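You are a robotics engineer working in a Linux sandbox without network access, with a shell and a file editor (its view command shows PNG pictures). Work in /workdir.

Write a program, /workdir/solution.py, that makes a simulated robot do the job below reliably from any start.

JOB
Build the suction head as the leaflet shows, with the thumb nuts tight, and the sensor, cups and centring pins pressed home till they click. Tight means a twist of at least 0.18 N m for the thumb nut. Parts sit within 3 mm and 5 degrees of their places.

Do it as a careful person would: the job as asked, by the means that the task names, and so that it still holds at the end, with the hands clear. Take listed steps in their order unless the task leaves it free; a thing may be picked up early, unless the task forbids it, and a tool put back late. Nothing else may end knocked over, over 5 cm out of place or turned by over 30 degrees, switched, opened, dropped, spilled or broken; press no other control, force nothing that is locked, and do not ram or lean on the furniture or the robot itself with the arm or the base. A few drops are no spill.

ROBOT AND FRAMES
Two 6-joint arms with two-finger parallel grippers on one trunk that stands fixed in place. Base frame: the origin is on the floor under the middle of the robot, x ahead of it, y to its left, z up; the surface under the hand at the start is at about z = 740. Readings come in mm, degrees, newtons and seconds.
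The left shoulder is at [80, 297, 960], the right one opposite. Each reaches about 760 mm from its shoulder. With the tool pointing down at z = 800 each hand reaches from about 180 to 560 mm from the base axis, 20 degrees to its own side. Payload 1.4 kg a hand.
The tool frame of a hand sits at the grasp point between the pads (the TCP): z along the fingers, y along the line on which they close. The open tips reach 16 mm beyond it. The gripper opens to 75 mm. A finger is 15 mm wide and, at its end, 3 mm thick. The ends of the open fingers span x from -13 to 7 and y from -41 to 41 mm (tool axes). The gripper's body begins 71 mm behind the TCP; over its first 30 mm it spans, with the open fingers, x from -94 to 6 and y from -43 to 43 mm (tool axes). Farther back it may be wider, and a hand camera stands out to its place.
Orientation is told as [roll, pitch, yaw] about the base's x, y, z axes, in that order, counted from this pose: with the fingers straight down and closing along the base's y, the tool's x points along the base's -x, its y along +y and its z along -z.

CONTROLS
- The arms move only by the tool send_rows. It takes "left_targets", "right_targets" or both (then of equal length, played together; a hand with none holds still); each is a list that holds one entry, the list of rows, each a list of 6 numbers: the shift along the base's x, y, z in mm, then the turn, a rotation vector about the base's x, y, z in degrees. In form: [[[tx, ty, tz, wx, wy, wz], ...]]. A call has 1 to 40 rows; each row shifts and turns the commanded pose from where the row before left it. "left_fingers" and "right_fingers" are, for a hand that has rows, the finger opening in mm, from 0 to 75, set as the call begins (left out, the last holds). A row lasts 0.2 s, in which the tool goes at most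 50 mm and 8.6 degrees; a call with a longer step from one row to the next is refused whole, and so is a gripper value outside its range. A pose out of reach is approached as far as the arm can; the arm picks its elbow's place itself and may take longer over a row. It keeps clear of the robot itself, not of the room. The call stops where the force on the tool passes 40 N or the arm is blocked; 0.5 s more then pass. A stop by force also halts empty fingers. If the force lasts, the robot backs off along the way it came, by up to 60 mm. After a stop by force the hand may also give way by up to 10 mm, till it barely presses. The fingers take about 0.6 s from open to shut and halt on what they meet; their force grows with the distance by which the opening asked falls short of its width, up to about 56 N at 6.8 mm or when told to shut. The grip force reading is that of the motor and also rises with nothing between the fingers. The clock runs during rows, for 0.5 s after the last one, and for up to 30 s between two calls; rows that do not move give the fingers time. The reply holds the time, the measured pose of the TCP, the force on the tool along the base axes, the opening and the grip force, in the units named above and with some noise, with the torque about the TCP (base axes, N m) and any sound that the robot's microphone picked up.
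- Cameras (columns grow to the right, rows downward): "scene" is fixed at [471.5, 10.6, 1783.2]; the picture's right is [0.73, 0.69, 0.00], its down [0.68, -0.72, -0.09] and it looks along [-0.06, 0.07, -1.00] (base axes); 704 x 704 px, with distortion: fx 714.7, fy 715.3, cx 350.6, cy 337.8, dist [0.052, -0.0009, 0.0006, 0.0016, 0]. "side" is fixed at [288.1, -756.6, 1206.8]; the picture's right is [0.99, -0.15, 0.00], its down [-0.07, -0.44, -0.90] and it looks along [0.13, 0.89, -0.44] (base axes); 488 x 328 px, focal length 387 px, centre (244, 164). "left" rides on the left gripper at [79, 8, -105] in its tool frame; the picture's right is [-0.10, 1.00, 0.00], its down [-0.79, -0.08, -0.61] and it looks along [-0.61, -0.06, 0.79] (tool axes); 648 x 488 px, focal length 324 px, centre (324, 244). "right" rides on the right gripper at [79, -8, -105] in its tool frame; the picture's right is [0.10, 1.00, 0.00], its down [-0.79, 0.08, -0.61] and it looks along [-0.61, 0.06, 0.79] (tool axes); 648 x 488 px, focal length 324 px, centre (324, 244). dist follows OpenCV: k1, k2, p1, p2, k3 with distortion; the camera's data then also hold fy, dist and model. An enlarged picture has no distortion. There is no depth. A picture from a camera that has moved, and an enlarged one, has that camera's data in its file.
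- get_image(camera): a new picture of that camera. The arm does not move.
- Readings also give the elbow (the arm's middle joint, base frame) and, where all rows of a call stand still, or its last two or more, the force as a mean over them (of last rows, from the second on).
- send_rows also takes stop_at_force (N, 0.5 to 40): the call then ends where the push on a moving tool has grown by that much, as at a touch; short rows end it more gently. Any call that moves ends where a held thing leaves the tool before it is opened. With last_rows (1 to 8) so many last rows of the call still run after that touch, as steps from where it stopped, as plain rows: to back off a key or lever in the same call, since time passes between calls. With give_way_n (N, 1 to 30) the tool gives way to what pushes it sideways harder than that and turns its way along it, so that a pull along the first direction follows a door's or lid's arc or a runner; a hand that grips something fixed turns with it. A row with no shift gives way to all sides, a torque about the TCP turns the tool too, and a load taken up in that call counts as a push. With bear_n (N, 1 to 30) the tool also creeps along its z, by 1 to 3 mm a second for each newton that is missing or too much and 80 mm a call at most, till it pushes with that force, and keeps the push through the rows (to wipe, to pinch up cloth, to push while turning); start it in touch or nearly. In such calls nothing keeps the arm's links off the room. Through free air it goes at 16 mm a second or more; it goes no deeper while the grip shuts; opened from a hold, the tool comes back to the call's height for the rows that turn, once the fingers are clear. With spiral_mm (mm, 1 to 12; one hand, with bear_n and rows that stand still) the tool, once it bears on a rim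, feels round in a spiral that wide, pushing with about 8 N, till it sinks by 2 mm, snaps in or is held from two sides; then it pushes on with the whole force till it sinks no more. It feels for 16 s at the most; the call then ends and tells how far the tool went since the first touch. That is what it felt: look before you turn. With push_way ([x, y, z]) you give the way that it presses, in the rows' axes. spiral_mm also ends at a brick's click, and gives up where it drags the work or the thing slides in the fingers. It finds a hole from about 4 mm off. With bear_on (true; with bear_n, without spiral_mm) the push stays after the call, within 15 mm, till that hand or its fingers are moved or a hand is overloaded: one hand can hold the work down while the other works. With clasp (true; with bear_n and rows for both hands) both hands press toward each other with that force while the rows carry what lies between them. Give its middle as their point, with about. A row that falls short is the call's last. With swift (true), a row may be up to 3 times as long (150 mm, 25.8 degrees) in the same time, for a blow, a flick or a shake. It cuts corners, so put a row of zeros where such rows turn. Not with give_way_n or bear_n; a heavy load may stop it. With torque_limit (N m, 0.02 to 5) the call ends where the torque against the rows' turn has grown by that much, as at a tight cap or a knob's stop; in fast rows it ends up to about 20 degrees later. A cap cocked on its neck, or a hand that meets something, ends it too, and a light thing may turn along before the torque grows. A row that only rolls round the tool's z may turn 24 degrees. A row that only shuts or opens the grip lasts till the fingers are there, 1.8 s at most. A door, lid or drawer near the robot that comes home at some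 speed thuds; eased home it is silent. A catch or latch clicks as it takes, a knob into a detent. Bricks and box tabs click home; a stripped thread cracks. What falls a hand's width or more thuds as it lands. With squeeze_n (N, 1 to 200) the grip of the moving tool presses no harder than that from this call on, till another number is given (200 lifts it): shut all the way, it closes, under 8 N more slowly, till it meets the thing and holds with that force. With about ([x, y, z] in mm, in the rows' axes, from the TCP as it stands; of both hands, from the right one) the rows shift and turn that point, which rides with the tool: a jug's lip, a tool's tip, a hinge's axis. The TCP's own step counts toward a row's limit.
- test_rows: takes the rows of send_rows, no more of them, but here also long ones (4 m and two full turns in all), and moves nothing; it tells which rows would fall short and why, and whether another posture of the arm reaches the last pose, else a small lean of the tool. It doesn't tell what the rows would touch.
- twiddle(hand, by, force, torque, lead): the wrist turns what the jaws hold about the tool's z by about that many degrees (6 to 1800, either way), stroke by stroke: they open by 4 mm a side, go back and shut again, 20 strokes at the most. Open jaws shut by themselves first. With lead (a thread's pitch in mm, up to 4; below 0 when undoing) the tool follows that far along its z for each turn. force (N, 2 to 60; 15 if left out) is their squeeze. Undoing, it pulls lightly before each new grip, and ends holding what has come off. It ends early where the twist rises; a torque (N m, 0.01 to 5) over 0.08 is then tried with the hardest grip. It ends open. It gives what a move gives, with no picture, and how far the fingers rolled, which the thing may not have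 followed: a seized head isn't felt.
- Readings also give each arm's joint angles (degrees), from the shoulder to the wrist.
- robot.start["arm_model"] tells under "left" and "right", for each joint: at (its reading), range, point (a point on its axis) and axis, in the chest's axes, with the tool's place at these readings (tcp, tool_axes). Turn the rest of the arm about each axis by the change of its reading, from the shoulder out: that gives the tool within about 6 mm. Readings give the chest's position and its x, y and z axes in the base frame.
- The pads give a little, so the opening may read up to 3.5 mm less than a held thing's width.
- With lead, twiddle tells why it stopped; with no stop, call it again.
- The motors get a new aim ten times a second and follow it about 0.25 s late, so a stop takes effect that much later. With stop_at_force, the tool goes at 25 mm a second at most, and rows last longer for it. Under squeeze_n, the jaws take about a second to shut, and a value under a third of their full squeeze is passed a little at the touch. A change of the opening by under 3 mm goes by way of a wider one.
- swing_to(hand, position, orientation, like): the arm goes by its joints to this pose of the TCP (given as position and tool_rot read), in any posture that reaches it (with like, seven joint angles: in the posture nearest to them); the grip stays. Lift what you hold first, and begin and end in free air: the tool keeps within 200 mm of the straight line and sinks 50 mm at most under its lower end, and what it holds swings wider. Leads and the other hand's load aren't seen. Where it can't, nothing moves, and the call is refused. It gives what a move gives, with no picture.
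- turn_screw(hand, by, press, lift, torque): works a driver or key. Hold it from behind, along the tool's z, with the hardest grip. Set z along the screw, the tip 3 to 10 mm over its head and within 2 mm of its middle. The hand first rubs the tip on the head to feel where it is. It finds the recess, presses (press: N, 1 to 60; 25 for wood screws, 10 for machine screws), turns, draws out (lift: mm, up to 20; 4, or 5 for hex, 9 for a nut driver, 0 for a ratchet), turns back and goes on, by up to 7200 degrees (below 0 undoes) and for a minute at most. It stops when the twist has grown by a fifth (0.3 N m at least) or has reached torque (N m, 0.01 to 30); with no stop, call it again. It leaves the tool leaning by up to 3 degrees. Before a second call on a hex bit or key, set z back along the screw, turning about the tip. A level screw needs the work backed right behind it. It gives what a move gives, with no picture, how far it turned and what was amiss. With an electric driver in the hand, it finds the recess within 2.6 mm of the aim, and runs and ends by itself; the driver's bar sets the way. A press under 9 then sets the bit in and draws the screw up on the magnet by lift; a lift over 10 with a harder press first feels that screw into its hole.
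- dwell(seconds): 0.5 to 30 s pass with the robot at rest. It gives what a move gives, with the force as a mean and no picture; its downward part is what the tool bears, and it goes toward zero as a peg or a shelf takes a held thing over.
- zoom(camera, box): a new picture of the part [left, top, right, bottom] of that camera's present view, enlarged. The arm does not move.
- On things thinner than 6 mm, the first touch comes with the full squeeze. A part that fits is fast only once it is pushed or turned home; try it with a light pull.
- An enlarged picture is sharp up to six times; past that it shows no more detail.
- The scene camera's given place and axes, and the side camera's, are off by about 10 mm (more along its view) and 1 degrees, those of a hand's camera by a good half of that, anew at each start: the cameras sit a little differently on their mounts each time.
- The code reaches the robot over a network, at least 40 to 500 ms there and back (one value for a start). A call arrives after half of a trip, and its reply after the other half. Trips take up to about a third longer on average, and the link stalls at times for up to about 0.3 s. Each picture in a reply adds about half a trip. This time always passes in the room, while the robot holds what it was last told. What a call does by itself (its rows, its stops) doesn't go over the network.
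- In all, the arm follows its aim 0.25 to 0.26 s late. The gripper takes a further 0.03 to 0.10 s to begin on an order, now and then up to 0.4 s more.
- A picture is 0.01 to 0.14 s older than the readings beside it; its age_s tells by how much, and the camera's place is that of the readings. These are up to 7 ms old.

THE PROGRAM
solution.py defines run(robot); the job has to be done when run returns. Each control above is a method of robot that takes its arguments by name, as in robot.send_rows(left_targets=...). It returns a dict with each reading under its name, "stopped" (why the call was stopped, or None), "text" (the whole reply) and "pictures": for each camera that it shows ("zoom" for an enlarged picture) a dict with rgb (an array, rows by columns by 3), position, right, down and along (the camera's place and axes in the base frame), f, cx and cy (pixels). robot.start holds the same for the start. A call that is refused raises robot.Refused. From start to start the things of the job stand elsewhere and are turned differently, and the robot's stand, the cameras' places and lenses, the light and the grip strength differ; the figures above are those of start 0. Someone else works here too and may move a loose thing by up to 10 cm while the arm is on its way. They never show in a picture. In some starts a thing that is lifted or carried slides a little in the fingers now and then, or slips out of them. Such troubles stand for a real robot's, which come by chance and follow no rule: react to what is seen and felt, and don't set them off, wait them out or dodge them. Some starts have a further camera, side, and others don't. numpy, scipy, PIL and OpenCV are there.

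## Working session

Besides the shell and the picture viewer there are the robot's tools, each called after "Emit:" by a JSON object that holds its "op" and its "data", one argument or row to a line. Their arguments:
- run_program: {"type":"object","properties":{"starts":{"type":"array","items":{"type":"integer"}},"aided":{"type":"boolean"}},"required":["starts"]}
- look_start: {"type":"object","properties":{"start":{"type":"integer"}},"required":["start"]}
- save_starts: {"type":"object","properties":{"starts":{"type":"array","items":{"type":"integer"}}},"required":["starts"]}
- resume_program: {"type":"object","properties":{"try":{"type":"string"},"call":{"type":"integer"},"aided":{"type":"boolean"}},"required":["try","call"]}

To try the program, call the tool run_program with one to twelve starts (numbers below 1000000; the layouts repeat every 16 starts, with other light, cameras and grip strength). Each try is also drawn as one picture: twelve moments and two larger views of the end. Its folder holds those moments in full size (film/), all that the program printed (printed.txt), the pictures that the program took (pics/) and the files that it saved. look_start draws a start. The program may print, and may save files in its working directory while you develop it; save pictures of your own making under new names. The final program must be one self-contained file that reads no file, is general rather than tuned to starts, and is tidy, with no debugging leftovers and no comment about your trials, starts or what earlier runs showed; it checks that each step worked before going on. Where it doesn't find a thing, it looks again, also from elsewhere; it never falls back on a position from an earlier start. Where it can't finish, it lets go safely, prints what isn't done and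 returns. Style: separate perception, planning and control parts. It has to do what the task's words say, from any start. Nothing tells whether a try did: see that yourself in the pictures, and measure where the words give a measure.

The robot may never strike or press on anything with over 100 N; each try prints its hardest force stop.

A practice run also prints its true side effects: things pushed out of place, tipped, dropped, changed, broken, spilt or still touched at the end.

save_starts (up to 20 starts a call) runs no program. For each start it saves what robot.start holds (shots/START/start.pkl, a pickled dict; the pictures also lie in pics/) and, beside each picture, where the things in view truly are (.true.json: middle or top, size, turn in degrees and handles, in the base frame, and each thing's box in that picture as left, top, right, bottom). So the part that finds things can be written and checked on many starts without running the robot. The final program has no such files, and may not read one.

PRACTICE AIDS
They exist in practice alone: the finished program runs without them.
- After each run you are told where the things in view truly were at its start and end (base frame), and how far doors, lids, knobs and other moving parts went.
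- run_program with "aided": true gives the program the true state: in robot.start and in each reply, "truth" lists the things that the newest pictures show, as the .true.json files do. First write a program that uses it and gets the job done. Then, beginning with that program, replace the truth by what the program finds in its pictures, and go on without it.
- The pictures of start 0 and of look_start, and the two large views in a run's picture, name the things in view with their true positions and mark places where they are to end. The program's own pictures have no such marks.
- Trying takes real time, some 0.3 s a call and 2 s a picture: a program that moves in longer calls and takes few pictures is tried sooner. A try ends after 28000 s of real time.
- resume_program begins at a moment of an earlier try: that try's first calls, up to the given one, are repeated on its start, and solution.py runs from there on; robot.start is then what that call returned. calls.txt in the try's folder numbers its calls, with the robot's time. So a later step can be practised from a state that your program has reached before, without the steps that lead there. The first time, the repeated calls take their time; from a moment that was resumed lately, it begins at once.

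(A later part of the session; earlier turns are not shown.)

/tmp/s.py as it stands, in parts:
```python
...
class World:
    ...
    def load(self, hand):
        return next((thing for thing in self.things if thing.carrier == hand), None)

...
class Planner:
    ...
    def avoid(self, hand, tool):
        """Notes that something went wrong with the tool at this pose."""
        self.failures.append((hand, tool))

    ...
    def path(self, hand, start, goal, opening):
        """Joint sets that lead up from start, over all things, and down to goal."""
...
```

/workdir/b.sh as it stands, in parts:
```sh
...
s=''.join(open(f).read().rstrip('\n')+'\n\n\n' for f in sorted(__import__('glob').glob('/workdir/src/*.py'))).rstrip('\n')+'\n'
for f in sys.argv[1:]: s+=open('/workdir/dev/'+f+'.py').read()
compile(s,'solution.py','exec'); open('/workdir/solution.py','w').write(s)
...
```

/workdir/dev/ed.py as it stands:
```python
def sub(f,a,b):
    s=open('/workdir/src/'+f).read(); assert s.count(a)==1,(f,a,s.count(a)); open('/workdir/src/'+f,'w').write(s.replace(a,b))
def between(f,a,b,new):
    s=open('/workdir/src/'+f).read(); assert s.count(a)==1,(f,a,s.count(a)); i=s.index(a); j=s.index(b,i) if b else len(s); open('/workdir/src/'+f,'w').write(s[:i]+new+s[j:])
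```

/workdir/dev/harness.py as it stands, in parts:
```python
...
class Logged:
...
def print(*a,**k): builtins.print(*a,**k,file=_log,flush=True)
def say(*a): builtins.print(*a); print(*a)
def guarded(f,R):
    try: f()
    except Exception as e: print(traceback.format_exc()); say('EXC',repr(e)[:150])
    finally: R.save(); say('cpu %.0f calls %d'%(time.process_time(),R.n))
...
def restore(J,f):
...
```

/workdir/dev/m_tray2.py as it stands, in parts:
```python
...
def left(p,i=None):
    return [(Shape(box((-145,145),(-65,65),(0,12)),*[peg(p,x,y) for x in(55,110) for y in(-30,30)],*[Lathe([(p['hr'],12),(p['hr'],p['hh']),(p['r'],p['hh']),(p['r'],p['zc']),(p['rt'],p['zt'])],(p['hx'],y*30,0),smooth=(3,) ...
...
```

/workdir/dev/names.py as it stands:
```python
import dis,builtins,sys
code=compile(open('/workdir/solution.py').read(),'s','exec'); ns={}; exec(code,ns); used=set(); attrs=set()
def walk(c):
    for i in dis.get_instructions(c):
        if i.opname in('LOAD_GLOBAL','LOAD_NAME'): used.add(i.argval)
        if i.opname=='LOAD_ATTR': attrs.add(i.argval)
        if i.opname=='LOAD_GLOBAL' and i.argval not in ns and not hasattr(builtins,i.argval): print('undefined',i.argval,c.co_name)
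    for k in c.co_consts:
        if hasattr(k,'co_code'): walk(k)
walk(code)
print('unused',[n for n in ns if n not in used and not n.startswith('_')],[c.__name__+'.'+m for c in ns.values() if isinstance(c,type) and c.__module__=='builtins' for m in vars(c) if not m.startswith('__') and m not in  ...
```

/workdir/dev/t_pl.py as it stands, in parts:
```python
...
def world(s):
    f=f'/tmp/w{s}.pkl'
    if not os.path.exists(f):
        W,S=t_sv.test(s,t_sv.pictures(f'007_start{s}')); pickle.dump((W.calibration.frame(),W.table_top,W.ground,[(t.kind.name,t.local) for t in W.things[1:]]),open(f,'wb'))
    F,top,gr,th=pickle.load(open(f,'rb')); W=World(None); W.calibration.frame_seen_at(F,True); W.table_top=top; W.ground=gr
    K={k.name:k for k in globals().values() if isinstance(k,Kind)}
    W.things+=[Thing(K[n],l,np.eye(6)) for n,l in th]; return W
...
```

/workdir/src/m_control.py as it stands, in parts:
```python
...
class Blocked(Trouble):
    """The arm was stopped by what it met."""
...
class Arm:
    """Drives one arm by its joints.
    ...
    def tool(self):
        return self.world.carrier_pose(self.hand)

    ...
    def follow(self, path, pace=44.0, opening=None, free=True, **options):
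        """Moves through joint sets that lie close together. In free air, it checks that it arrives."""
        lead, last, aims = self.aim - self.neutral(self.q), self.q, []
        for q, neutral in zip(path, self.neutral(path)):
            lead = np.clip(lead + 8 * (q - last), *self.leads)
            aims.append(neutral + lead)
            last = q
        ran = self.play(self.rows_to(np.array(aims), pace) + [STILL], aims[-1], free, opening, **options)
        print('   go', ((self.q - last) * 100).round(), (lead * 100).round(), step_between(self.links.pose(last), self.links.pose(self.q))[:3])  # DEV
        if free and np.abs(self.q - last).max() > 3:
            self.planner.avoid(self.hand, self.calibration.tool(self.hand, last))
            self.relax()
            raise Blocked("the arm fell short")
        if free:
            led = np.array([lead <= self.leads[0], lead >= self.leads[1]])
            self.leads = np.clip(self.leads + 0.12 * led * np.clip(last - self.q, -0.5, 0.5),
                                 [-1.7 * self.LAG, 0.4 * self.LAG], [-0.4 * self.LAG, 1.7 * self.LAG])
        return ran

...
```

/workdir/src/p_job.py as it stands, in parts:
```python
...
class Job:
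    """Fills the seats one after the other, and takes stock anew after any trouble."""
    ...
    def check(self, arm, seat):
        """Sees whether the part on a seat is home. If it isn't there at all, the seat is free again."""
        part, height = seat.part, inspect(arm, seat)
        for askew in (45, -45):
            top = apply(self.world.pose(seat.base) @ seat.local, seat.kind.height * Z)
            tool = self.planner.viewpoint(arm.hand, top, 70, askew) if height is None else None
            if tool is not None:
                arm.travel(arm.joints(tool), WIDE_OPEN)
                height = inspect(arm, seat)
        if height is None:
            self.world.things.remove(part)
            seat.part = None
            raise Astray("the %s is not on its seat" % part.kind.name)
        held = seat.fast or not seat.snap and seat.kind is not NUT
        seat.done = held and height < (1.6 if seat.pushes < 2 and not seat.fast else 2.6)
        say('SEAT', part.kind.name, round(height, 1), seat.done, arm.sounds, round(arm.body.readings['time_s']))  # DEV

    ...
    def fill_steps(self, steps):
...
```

Emit:
{"op": "resume_program", "data": {
  "try": "016_start19",
  "call": 240
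}}

```text
start 19: the program ran to its end; ended at 787 s after 178 calls; force stops 0; side effects: none; picture: runs/019_start19/film.png
truly, at the start (base frame, mm): suction head frame middle [428.0, -78.0, 785.0], turned -91.0 degrees; vacuum block middle [541.0, -245.0, 769.0], turned 57.0 degrees; spacer sleeve middle [635.0, 104.0, 762.0], turned 62.0 degrees; spacer sleeve middle [618.0, -6.0, 762.0], turned -176.0 degrees; spacer sleeve middle [498.0, 259.0, 762.0], turned -155.0 degrees; spacer sleeve middle [650.0, 168.0, 762.0], turned -134.0 degrees; cup rail middle [307.0, -109.0, 756.0], turned -97.0 degrees; cup rail middle [580.0, -75.0, 756.0], turned -90.0 degrees; tray sensor middle [545.0, -360.0, 793.0], turned 90.0 degrees; thumb nut middle [294.0, 84.0, 748.0], turned 1.0 degrees; thumb nut middle [567.0, 97.0, 760.0], turned -146.0 degrees; thumb nut middle [426.0, 227.0, 748.0], turned 91.0 degrees; thumb nut middle [586.0, 264.0, 748.0], turned -98.0 degrees; suction cup middle [284.0, -265.0, 754.0], turned 32.0 degrees; suction cup middle [556.0, -413.0, 754.0], turned 74.0 degrees; suction cup middle [501.0, -411.0, 754.0], turned 89.0 degrees
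truly, at the end (base frame, mm): suction head frame middle [428.0, -77.0, 785.0], turned -92.0 degrees; vacuum block middle [428.0, -49.0, 774.0], turned 88.0 degrees; spacer sleeve middle [370.0, -175.0, 776.0], turned 72.0 degrees; spacer sleeve middle [480.0, -178.0, 776.0], turned -177.0 degrees; spacer sleeve middle [377.0, 25.0, 776.0], turned -102.0 degrees; spacer sleeve middle [485.0, 22.0, 776.0], turned -108.0 degrees; cup rail middle [373.0, -76.0, 815.0], turned -92.0 degrees; cup rail middle [483.0, -79.0, 815.0], turned -92.0 degrees; tray sensor middle [427.0, -115.0, 795.0], turned 129.0 degrees; thumb nut middle [376.0, 25.0, 823.0], turned 101.0 degrees; thumb nut middle [567.0, 97.0, 760.0], turned -146.0 degrees; thumb nut middle [426.0, 227.0, 748.0], turned 91.0 degrees; thumb nut middle [586.0, 264.0, 748.0], turned -98.0 degrees; suction cup middle [284.0, -265.0, 754.0], turned 32.0 degrees; suction cup middle [556.0, -413.0, 754.0], turned 74.0 degrees; suction cup middle [501.0, -411.0, 754.0], turned 89.0 degrees
SEAT thumb nut 7.5 False  440
SEAT thumb nut 7.1 False  450
SEAT thumb nut 0.4 True  648
SEAT suction cup 0.9 True snap 736
SEAT centring pin 0.8 True snap 780
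cpu 47 calls 416
```

```bash
cd /workdir; head -12 /tmp/top.txt; grep -v '^   ' runs/019_start19/log.txt | grep -v '^  frame\|^  pic\|^CK\|^  sight' | cut -c1-150 | head -90
```

```text
0.0 0.3 process_a+|0.0 0.0 kthreadd|0.0 0.0 pool_work+|
4.9 0.5 python3.13|0.0 0.3 process_a+|0.0 0.0 kthreadd|
0.0 0.3 process_a+|0.0 0.0 kthreadd|0.0 0.0 pool_work+|
0.0 0.3 process_a+|0.0 0.0 kthreadd|0.0 0.0 pool_work+|
0.0 0.3 process_a+|0.0 0.0 kthreadd|0.0 0.0 pool_work+|
0.0 0.3 process_a+|0.0 0.0 kthreadd|0.0 0.0 pool_work+|
0.0 0.3 process_a+|0.0 0.0 kthreadd|0.0 0.0 pool_work+|
39.1 4.1 python3.13|0.0 0.3 process_a+|0.0 0.0 kthreadd|
4.9 0.5 python3.13|4.9 0.1 top|0.0 0.3 process_a+|
4.9 0.5 python3.13|0.0 0.3 process_a+|0.0 0.0 kthreadd|
4.9 0.5 python3.13|0.0 0.3 process_a+|0.0 0.0 kthreadd|
4.9 0.1 top|0.0 0.3 process_a+|0.0 0.0 kthreadd|
ROUTE thumb nut [307.8  93.  742.7] [-100.   -55.    74.7] left 0.2 390.4
  find thumb nut 0.85 208 [(0.84, 2), (0.65, 8), (0.98, 0), (0.91, 0), (0.95, 0), (0.67, 15), (0.63, 12)] was 14 off [-0.9 -0.4 -2.5]
  learnt [ 0.1  0.1  0.   0.  -0.  -0. ] rest 748.4 748.4
  take left 0.4 [  0.2   2.2  -2.4 -12.3   5.   -5.8] slant 0 open 39.0
  grip 24.8 [-3.3  5.4 -2.1  0.2  0.3  0. ] [ 1.8 -1.4 -0.1 -0.4 -0.3 -0.2]
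 LEG seat 0.1 410.9
  misses [[-1.18, -0.28, 30.43]] tilt 0.8
  misses [[0.51, 2.93, 20.98]] tilt 0.5
  dipped 0.4 [[-0.12, 0.7, -0.74]]
  pushed [[-1.01, -0.2, -7.48]] 
  turned 180 [[1.88, 2.46, -7.3]] 
  pulled 0.21  [-4.4, 4.5, -5.1]
  inspect True [[0.02, -0.0, 7.54]] tilt 0.2
SEAT thumb nut 7.5 False  440
SCREW left 0.2 210 0
  inspect True [[0.02, -0.13, 7.09]] tilt 0.2
SEAT thumb nut 7.1 False  450
 stroke 210 True [ 3. -2.  1.  1.  8. -2.] 7.09  463.0
 stroke 210 True [ 5. -6.  2.  1.  9. -3.] 6.36  480.8
 stroke 210 True [ 4. -6.  2.  2. 12. -5.] 5.63  498.0
  inspect True [[0.18, -0.17, 5.36]] tilt 0.4
 stroke 210 True [ 4. -6.  1.  2.  7. -8.] 5.36  517.0
 stroke 210 True [ 5. -6.  0.  2.  5. -4.] 4.63  534.7
 stroke 210 True [ 5. -3. -4.  6.  8. -2.] 3.9  552.5
  inspect True [[0.06, -0.1, 3.1]] tilt 0.4
 stroke 210 True [ 6. -6.  0.  3.  6. -6.] 3.1  572.1
 stroke 210 True [ 5. -4. -2.  4.  8. -3.] 2.37  590.7
 stroke 210 True [ 5. -5. -2.  4.  8. -4.] 1.64  607.7
  inspect True [[0.07, -0.15, 0.9]] tilt 0.3
 stroke 211 True [-1.  1. -9.  5. 30.  0.] 0.9  629.7
  #325 send_rows t=630.4 stopped in row 1 (left hand): the held thing left the tool; the commanded pose is now the measured one
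  inspect True [[-0.08, -0.05, 0.5]] tilt 0.4
 tighten 1.81 [  8.  -1.   1.  -0.  -1. -29.] [0.15, 0.47, 0.33] 
 tighten 1.61 [  9.   1.  -0.   1.  -3. -31.] [0.18, 0.56, 0.36] 
  inspect True [[-0.05, -0.2, 0.39]] tilt 0.3
SEAT thumb nut 0.4 True  648
ROUTE suction cup [ 337.7 -336.9  752.5] [-55.    0.   23.7] right 0.0 647.9
  find suction cup 0.73 300 [(0.64, 1), (0.66, 0), (0.41, 35), (0.7, 6), (0.39, 34), (0.43, 35), (0.37, 35)] was 1 off [-1.4  0.2  3.1]
  learnt [ 0.1 -0.1 -0.1 -0.  -0.   0. ] rest 769.5 766.0
  take right 0.1 [-2.7 -0.1  2.8  1.1 -7.6  1.7] slant 0 open 38.0
  grip 21.6 [ 8.8 -3.9 -9.5 -2.1 -1.5  0.2] [-0.2  3.7 -0.4  0.7  0.   0.4]
 LEG seat 0.0 669.6
  misses [[-3.02, -3.63, 14.09]] tilt 7.2
 LEG seat 0.0 672.9
  misses [[-2.02, -0.65, 14.31]] tilt 2.4
  misses [[0.29, 1.78, 11.74]] tilt 0.9
  dipped 1.29 [[1.55, 0.66, 1.23]]
  pushed [[2.19, 0.14, 0.65]]
  wiggled [[2.38, 0.07, 0.79]]
  misses [[1.92, 0.67, 10.96]] tilt 4.1
  misses [[-0.91, -0.27, 8.3]] tilt 1.0
  #377 send_rows t=720.3 heard: snap
  dipped 2.07 [[-2.37, 0.69, -8.66]]
  pushed [[-0.62, -0.7, -9.46]]
  inspect True [[0.52, -0.5, 0.89]] tilt 0.4
SEAT suction cup 0.9 True snap 736
ROUTE centring pin [481.8 189.1 750.5] [-102.5    0.    14. ] left 0.0 735.5
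  find centring pin 0.86 224 [(0.61, 0), (0.61, 1), (0.63, 0), (0.63, 0), (0.12, 178), (0.07, 108), (0.1, 70)] was 1 off [-0.6 -1.   1.8]
  learnt [ 0.   0.1 -0.1  0.  -0.  -0. ] rest 808.2 808.0
  take left 0.0 [-1.1 -1.3  1.7  0.4 -0.8  2.2] slant 0 open 29.0
  grip 13.4 [-1.2 -0.2 -1.3 -0.2  0.3 -0.3] [ 0.1 -0.  -0.5  0.1 -0.1  0.3]
 LEG seat 0.0 753.9
  misses [[-0.46, 0.32, 34.71]] tilt 0.1
  misses [[-0.25, -0.36, 26.03]] tilt 0.1
  dipped 0.48 [[-0.06, 0.62, -1.83]]
  pushed [[0.69, 1.11, -6.53]]
  slid [[-1.0, -0.5, 5.8]] 
  slid [[0.8, 1.4, 1.2]] 
  #410 send_rows t=776.1 heard: snap
  slid [[-0.7, -0.1, 0.5]] snap
  inspect True [[-0.07, 0.02, 0.84]] tilt 0.1
SEAT centring pin 0.8 True snap 780
The suction head is built.
cpu 47 calls 416
```

View /workdir/runs/019_start19/film.png

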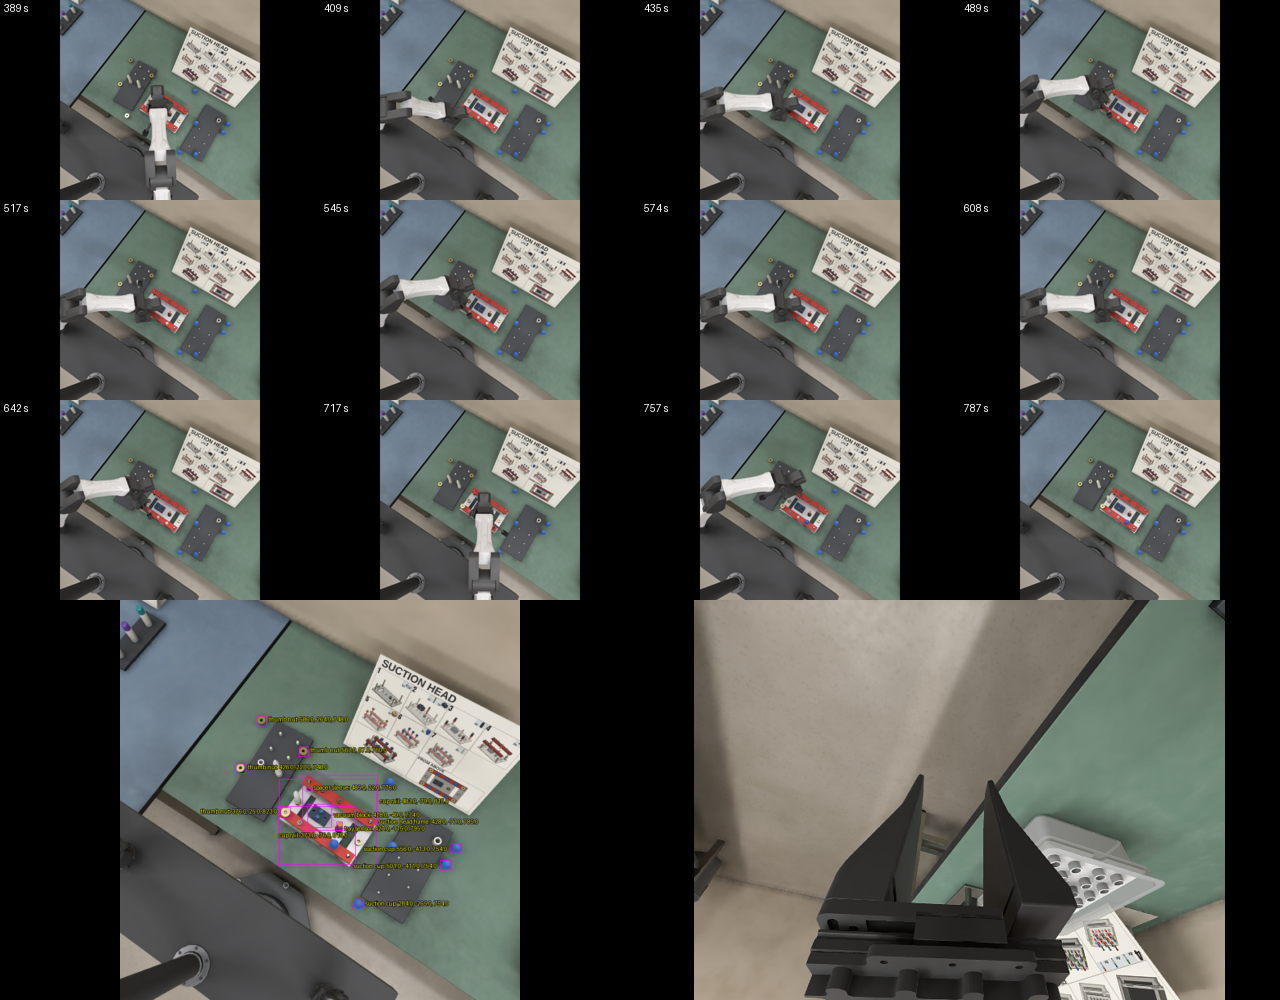

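```bash
cd /workdir && ls -l --time-style=full-iso runs/019_start19/o0*.jpg | awk '{print $7,$9}' | sed -n '1p;$p'; grep -n 'ROUTE suction' runs/019_start19/log.txt; awk '/ROUTE suction/{f=1} f' runs/019_start19/log.txt | grep -v '^  pic\|^CK' | cut -c1-190 | head -62
```

```text
08:49:30.807557824 runs/019_start19/o0244find.jpg
09:00:17.416937594 runs/019_start19/o0415done.jpg
107:ROUTE suction cup [ 337.7 -336.9  752.5] [-55.    0.   23.7] right 0.0 647.9
ROUTE suction cup [ 337.7 -336.9  752.5] [-55.    0.   23.7] right 0.0 647.9
   go [ 16. -19. -17.  36.   1.   6.] [-16. -87.  41.  51. -30. -37.] [ 0.5 -1.   1.6]
   go [  14.  178.   46. -155.   28.  -44.] [ 27.  81.  36. -71. -35. -24.] [ -0.8  -0.4 -10.1]
  find suction cup 0.73 300 [(0.64, 1), (0.66, 0), (0.41, 35), (0.7, 6), (0.39, 34), (0.43, 35), (0.37, 35)] was 1 off [-1.4  0.2  3.1]
  learnt [ 0.1 -0.1 -0.1 -0.  -0.   0. ] rest 769.5 766.0
  take right 0.1 [-2.7 -0.1  2.8  1.1 -7.6  1.7] slant 0 open 38.0
   go [  -3.  122.   31. -155.   65.   11.] [-18. -93.  31. -65. -38. -19.] [ 1.4 -2.2 -6.7]
   go [  -3.  189.   30. -151.   68.    1.] [-16.  81.  27. -59. -44. -20.] [-2.4 -1.7 -9.2]
   trim [ 3.2 -0.6] [67.  0.  0. 27.  0.  0.] [  49.   66.  -25. -174.   73.   -1.]
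  grip 21.6 [ 8.8 -3.9 -9.5 -2.1 -1.5  0.2] [-0.2  3.7 -0.4  0.7  0.   0.4]
   go [  11.  130.   27. -141.   62.   11.] [ 19. -99. -68.  27.  -2.   8.] [ 0.1 -1.2 -6.7]
 LEG seat 0.0 669.6
   go [  48.   45.  136. -169.   72.   63.] [ 27.  75.  23. -53. -50.  -7.] [-2.1  0.3 -8.3]
  frame 0.82 1675 tool [ 0.4 -0.5 -0.1  0.  -0.  -0.2] place [-0.1  0.4 -0.8]
  sight cup rail 0.87 328 [-0.2 -0.   0.2 -0.7 -0.1 -0.1] along -0.2 sd [0.3 0.1 0.3 0.2 0.2 0.2]
  sight suction cup 0.73 406 [ 1.4 -0.1  0.5 -0.8  7.2  0.1] along -0.5 sd [0.5 0.1 0.6 0.4 0.2 2.2]
  misses [[-3.02, -3.63, 14.09]] tilt 7.2
 LEG seat 0.0 672.9
   go [  44.    8.  196. -264.  107.   62.] [ -2.  69.  19. -47. -49.  -5.] [-0.7 -0.6 -8.3]
  frame 0.82 1543 tool [-1.   0.1 -0.1 -0.1 -0.1 -0. ] place [ 0.2  0.7 -0.7]
  sight cup rail 0.84 289 [-0.   0.1  0.1  0.  -0.2 -0. ] along -0.8 sd [0.3 0.1 0.3 0.2 0.2 0.1]
  sight suction cup 0.73 399 [-0.7 -0.   0.6 -0.3  1.8  0. ] along 1.0 sd [0.5 0.1 0.6 0.6 0.3 2.9]
  misses [[-2.02, -0.65, 14.31]] tilt 2.4
   go [  49.    3.  108. -165.  101.   60.] [ -17. -105.  -71.   33.  -50.  -20.] [-0.   0.3 -4.5]
  frame 0.8 1578 tool [0.  1.1 0.1 0.1 0.  0.1] place [ 0.2  0.4 -0.8]
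  sight cup rail 0.85 314 [ 0.1  0.1  0.1  0.  -0.  -0.1] along -0.6 sd [0.3 0.1 0.3 0.2 0.2 0.1]
  sight suction cup 0.72 416 [-0.1 -0.   0.2 -0.  -0.   0. ] along 0.4 sd [0.3 0.1 0.5 0.6 0.2 3. ]
  misses [[0.29, 1.78, 11.74]] tilt 0.9
   trim [-1.7  0. ] [ 0.  0.  0.  0. 61. 77.] [  42.  -64.  113. -151.  126.  123.]
   trim [-1.   0.5] [  0.   0.   0.   0.  40. 105.] [  27.  -56.   89. -118.   64.  105.]
   trim [-1.1  0.5] [  0.   0.   0.   0.  45. 114.] [  40.  -47.   82. -116.  110.  154.]
   trim [-0.8  0.6] [  0.   0.   0.   0.  36. 110.] [ 35. -27.  50. -73.  84.  96.]
   trim [-0.8  0.6] [  0.   0.   0.   0.  37. 118.] [  36.  -49.   81. -109.   74.  110.]
   trim [-1.3  0.5] [  0.   0.   0.   0.  53. 119.] [ 30. -37.  65. -97.  88. 132.]
  dipped 1.29 [[1.55, 0.66, 1.23]]
   go [  76. -166.   72.  -71.  193.   78.] [-23.  68. -77.  39. -54. -26.] [1.7 0.3 7.2]
  pushed [[2.19, 0.14, 0.65]]
  wiggled [[2.38, 0.07, 0.79]]
  frame 0.8 1749 tool [-0.3  0.4  1.  -0.  -0.2  0. ] place [ 0.4  0.1 -0.7]
  sight cup rail 0.87 346 [ 0.1  0.   0.1 -0.  -0.1  0. ] along -0.8 sd [0.3 0.1 0.2 0.2 0.2 0.1]
  sight suction cup 0.74 406 [ 0.2  0.  -0.3  0.5  0.   0. ] along -0.4 sd [0.4 0.1 0.5 0.6 0.3 3.1]
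  misses [[1.92, 0.67, 10.96]] tilt 4.1
   go [   4.   24.   85. -151.    1.   -1.] [ -23. -106.  -77.   39.  -54.  -26.] [ 0.5  0.6 -4.8]
   go [  52.   19.  163. -232.  110.   65.] [-24.  68. -82.  45. -54. -26.] [-0.7 -0.  -7.6]
  frame 0.8 1584 tool [-0.3  0.1 -0.4  0.  -0.1 -0. ] place [ 0.5  0.1 -0.7]
  sight cup rail 0.82 333 [ 0.1  0.1  0.1 -0.1 -0.1  0. ] along -0.7 sd [0.3 0.1 0.2 0.2 0.2 0.1]
  sight suction cup 0.67 397 [ 0.  -0.1 -0.2 -0.4  0.3  0.2] along -0.9 sd [0.2 0.1 0.3 0.6 0.2 3. ]
  misses [[-0.91, -0.27, 8.3]] tilt 1.0
   trim [-0.8  0.4] [ 0.  0.  0.  0. 35. 93.] [  31.   -2.  131. -192.   96.  146.]
  #377 send_rows t=720.3 heard: snap
   trim [-0.8  1.5] [  0.   0.   0.   0.  54. 247.] [  31.   -1.   89. -145.   69.  184.]
   trim [-1.9  2. ] [  0.   0.   0.   0. 105. 300.] [ 14. -29.  49. -80.  65. 237.]
   trim [-2.   1.5] [  0.   0.   0.   0. 107. 300.] [ 14. -15.  29. -63.  79. 264.]
   trim [-2.   1.3] [  0.   0.   0.   0. 106. 291.] [  3. -10.  17. -48.  61. 262.]
   trim [-2.   1.1] [  0.   0.   0.   0. 106. 268.] [ 12. -18.  33. -62.  79. 251.]
  dipped 2.07 [[-2.37, 0.69, -8.66]]
   go [  35.  -23.  102. -118.   84.   42.] [-30.  66. -82.  51. -54. -32.] [-0.8 -0.5 -2.6]
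  pushed [[-0.62, -0.7, -9.46]]
   go [  -3.   -2.  159. -171.    3.   -2.] [ -30. -108.  -82.   51.  -54.  -32.] [-1.6 -1.3 -6.4]
  frame 0.77 1832 tool [ 0.4 -0.2 -0.3  0.1  0.4 -0. ] place [-0.4  0.5 -0.8]
  sight suction cup 0.68 403 [ 0.5 -0.5  0.9  0.3 -0.3 -0. ] along -2.5 sd [0.3 0.1 0.4 0.2 0.3 0.5]
  inspect True [[0.52, -0.5, 0.89]] tilt 0.4
```

```bash
cd /workdir && head -8 runs/019_start19/log.txt | cut -c1-200; python3 - <<'E'
import pickle,numpy as np
L=pickle.load(open('/workdir/runs/019_start19/log.pkl','rb')); last=None
for e in L:
    r=e['r']
    if 'right_position' in r:
        p=tuple(r['right_position'])
        if last is None or np.abs(np.subtract(p,last)).max()>0.25: print(e['n'],e['name'],[k for k in e['kw'] if 'targets' in k or k=='hand'],p,r['right_joint angles'],r.get('stopped'))
        last=p
    if e['n']>345: break
E
```

```text
CK 240
ROUTE thumb nut [307.8  93.  742.7] [-100.   -55.    74.7] left 0.2 390.4
   go [  -1.   69.   92. -121.   79.  -11.] [-18. -93.  36.  21. -29. -25.] [-2.  -1.8 -6.9]
   go [-17. -52.  75. -91.  24.  13.] [ 30.  75. -58. -42.  38. -42.] [ 1.2  0.9 -0.1]
  find thumb nut 0.85 208 [(0.84, 2), (0.65, 8), (0.98, 0), (0.91, 0), (0.95, 0), (0.67, 15), (0.63, 12)] was 14 off [-0.9 -0.4 -2.5]
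  learnt [ 0.1  0.1  0.   0.  -0.  -0. ] rest 748.4 748.4
  pic 244 find
  take left 0.4 [  0.2   2.2  -2.4 -12.3   5.   -5.8] slant 0 open 39.0
1 swing_to ['hand'] (377.2, -79.2, 868.0) [33.8, 27.1, 0.0, 95.7, 47.5, 97.3, 39.8] None
2 swing_to ['hand'] (377.0, -79.1, 867.7) [33.9, 27.1, 0.0, 95.7, 47.5, 97.4, 39.8] None
241 send_rows ['right_targets'] (122.5, -542.6, 968.5) [-75.0, 0.7, 0.0, 105.9, 68.8, 90.8, -0.1] None
268 send_rows ['left_targets'] (121.5, -541.2, 968.7) [-75.2, 0.5, 0.0, 106.1, 68.9, 90.7, -0.2] None
324 send_rows ['left_targets'] (121.1, -540.2, 969.6) [-75.3, 0.2, 0.0, 106.2, 69.0, 90.6, -0.4] None
340 send_rows ['right_targets'] (318.6, -340.3, 821.3) [-8.2, 20.3, 0.0, 119.5, 42.6, 90.8, -1.0] None
343 send_rows ['right_targets'] (318.0, -341.9, 826.8) [-9.4, 12.4, 0.0, 127.1, 34.8, 88.9, -3.0] None
344 send_rows ['right_targets'] (313.7, -341.5, 768.7) [-9.5, 21.8, 0.0, 131.9, 21.3, 88.9, -3.1] None
345 send_rows ['right_targets'] (317.6, -342.9, 770.3) [-9.3, 21.3, 0.0, 132.0, 20.6, 89.4, -3.1] None
346 send_rows ['right_targets'] (324.7, -343.9, 767.7) [-8.9, 22.0, 0.0, 131.8, 18.8, 90.1, -3.1] None
```

```bash
cd /workdir && python3 - <<'E'
import sys; sys.path.insert(0,'/workdir/dev')
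from ed import *
between('m_control.py','        if free and np.abs(self.q - last).max() > 3:','            led = np.array(','''        off = np.abs(self.q - last).max()
        if free and off > 1.3:
            print('  resync', ((self.q - last) * 100).round())  # DEV
            self.relax()
            if off > 3:
                self.planner.avoid(self.hand, self.calibration.tool(self.hand, last))
                raise Blocked("the arm fell short")
        elif free:
''')
sub('p_job.py',"        say('SEAT',","        print('SEAT',")
s=open('/workdir/dev/harness.py').read()
s+='''def resume(robot,ck,keep=lambda k,s:s):
    R=Logged(robot); J=Job(R); J.seats=[]; steps=restore(J,ck); real=Arm.relax; left=[2]
    def relax(a):
        if left[0]: left[0]-=1
        else: real(a)
    Arm.relax=relax
    guarded(lambda:J.fill_steps(keep(k,s) for k,s in enumerate(steps)),R); say('END',sum(s.done for s in J.seats),'of 20, t',J.world.body.readings['time_s'])
'''
open('/workdir/dev/harness.py','w').write(s)
E
./b.sh harness; python3 dev/names.py
```

```text
unused ['run', 'resume'] []
```

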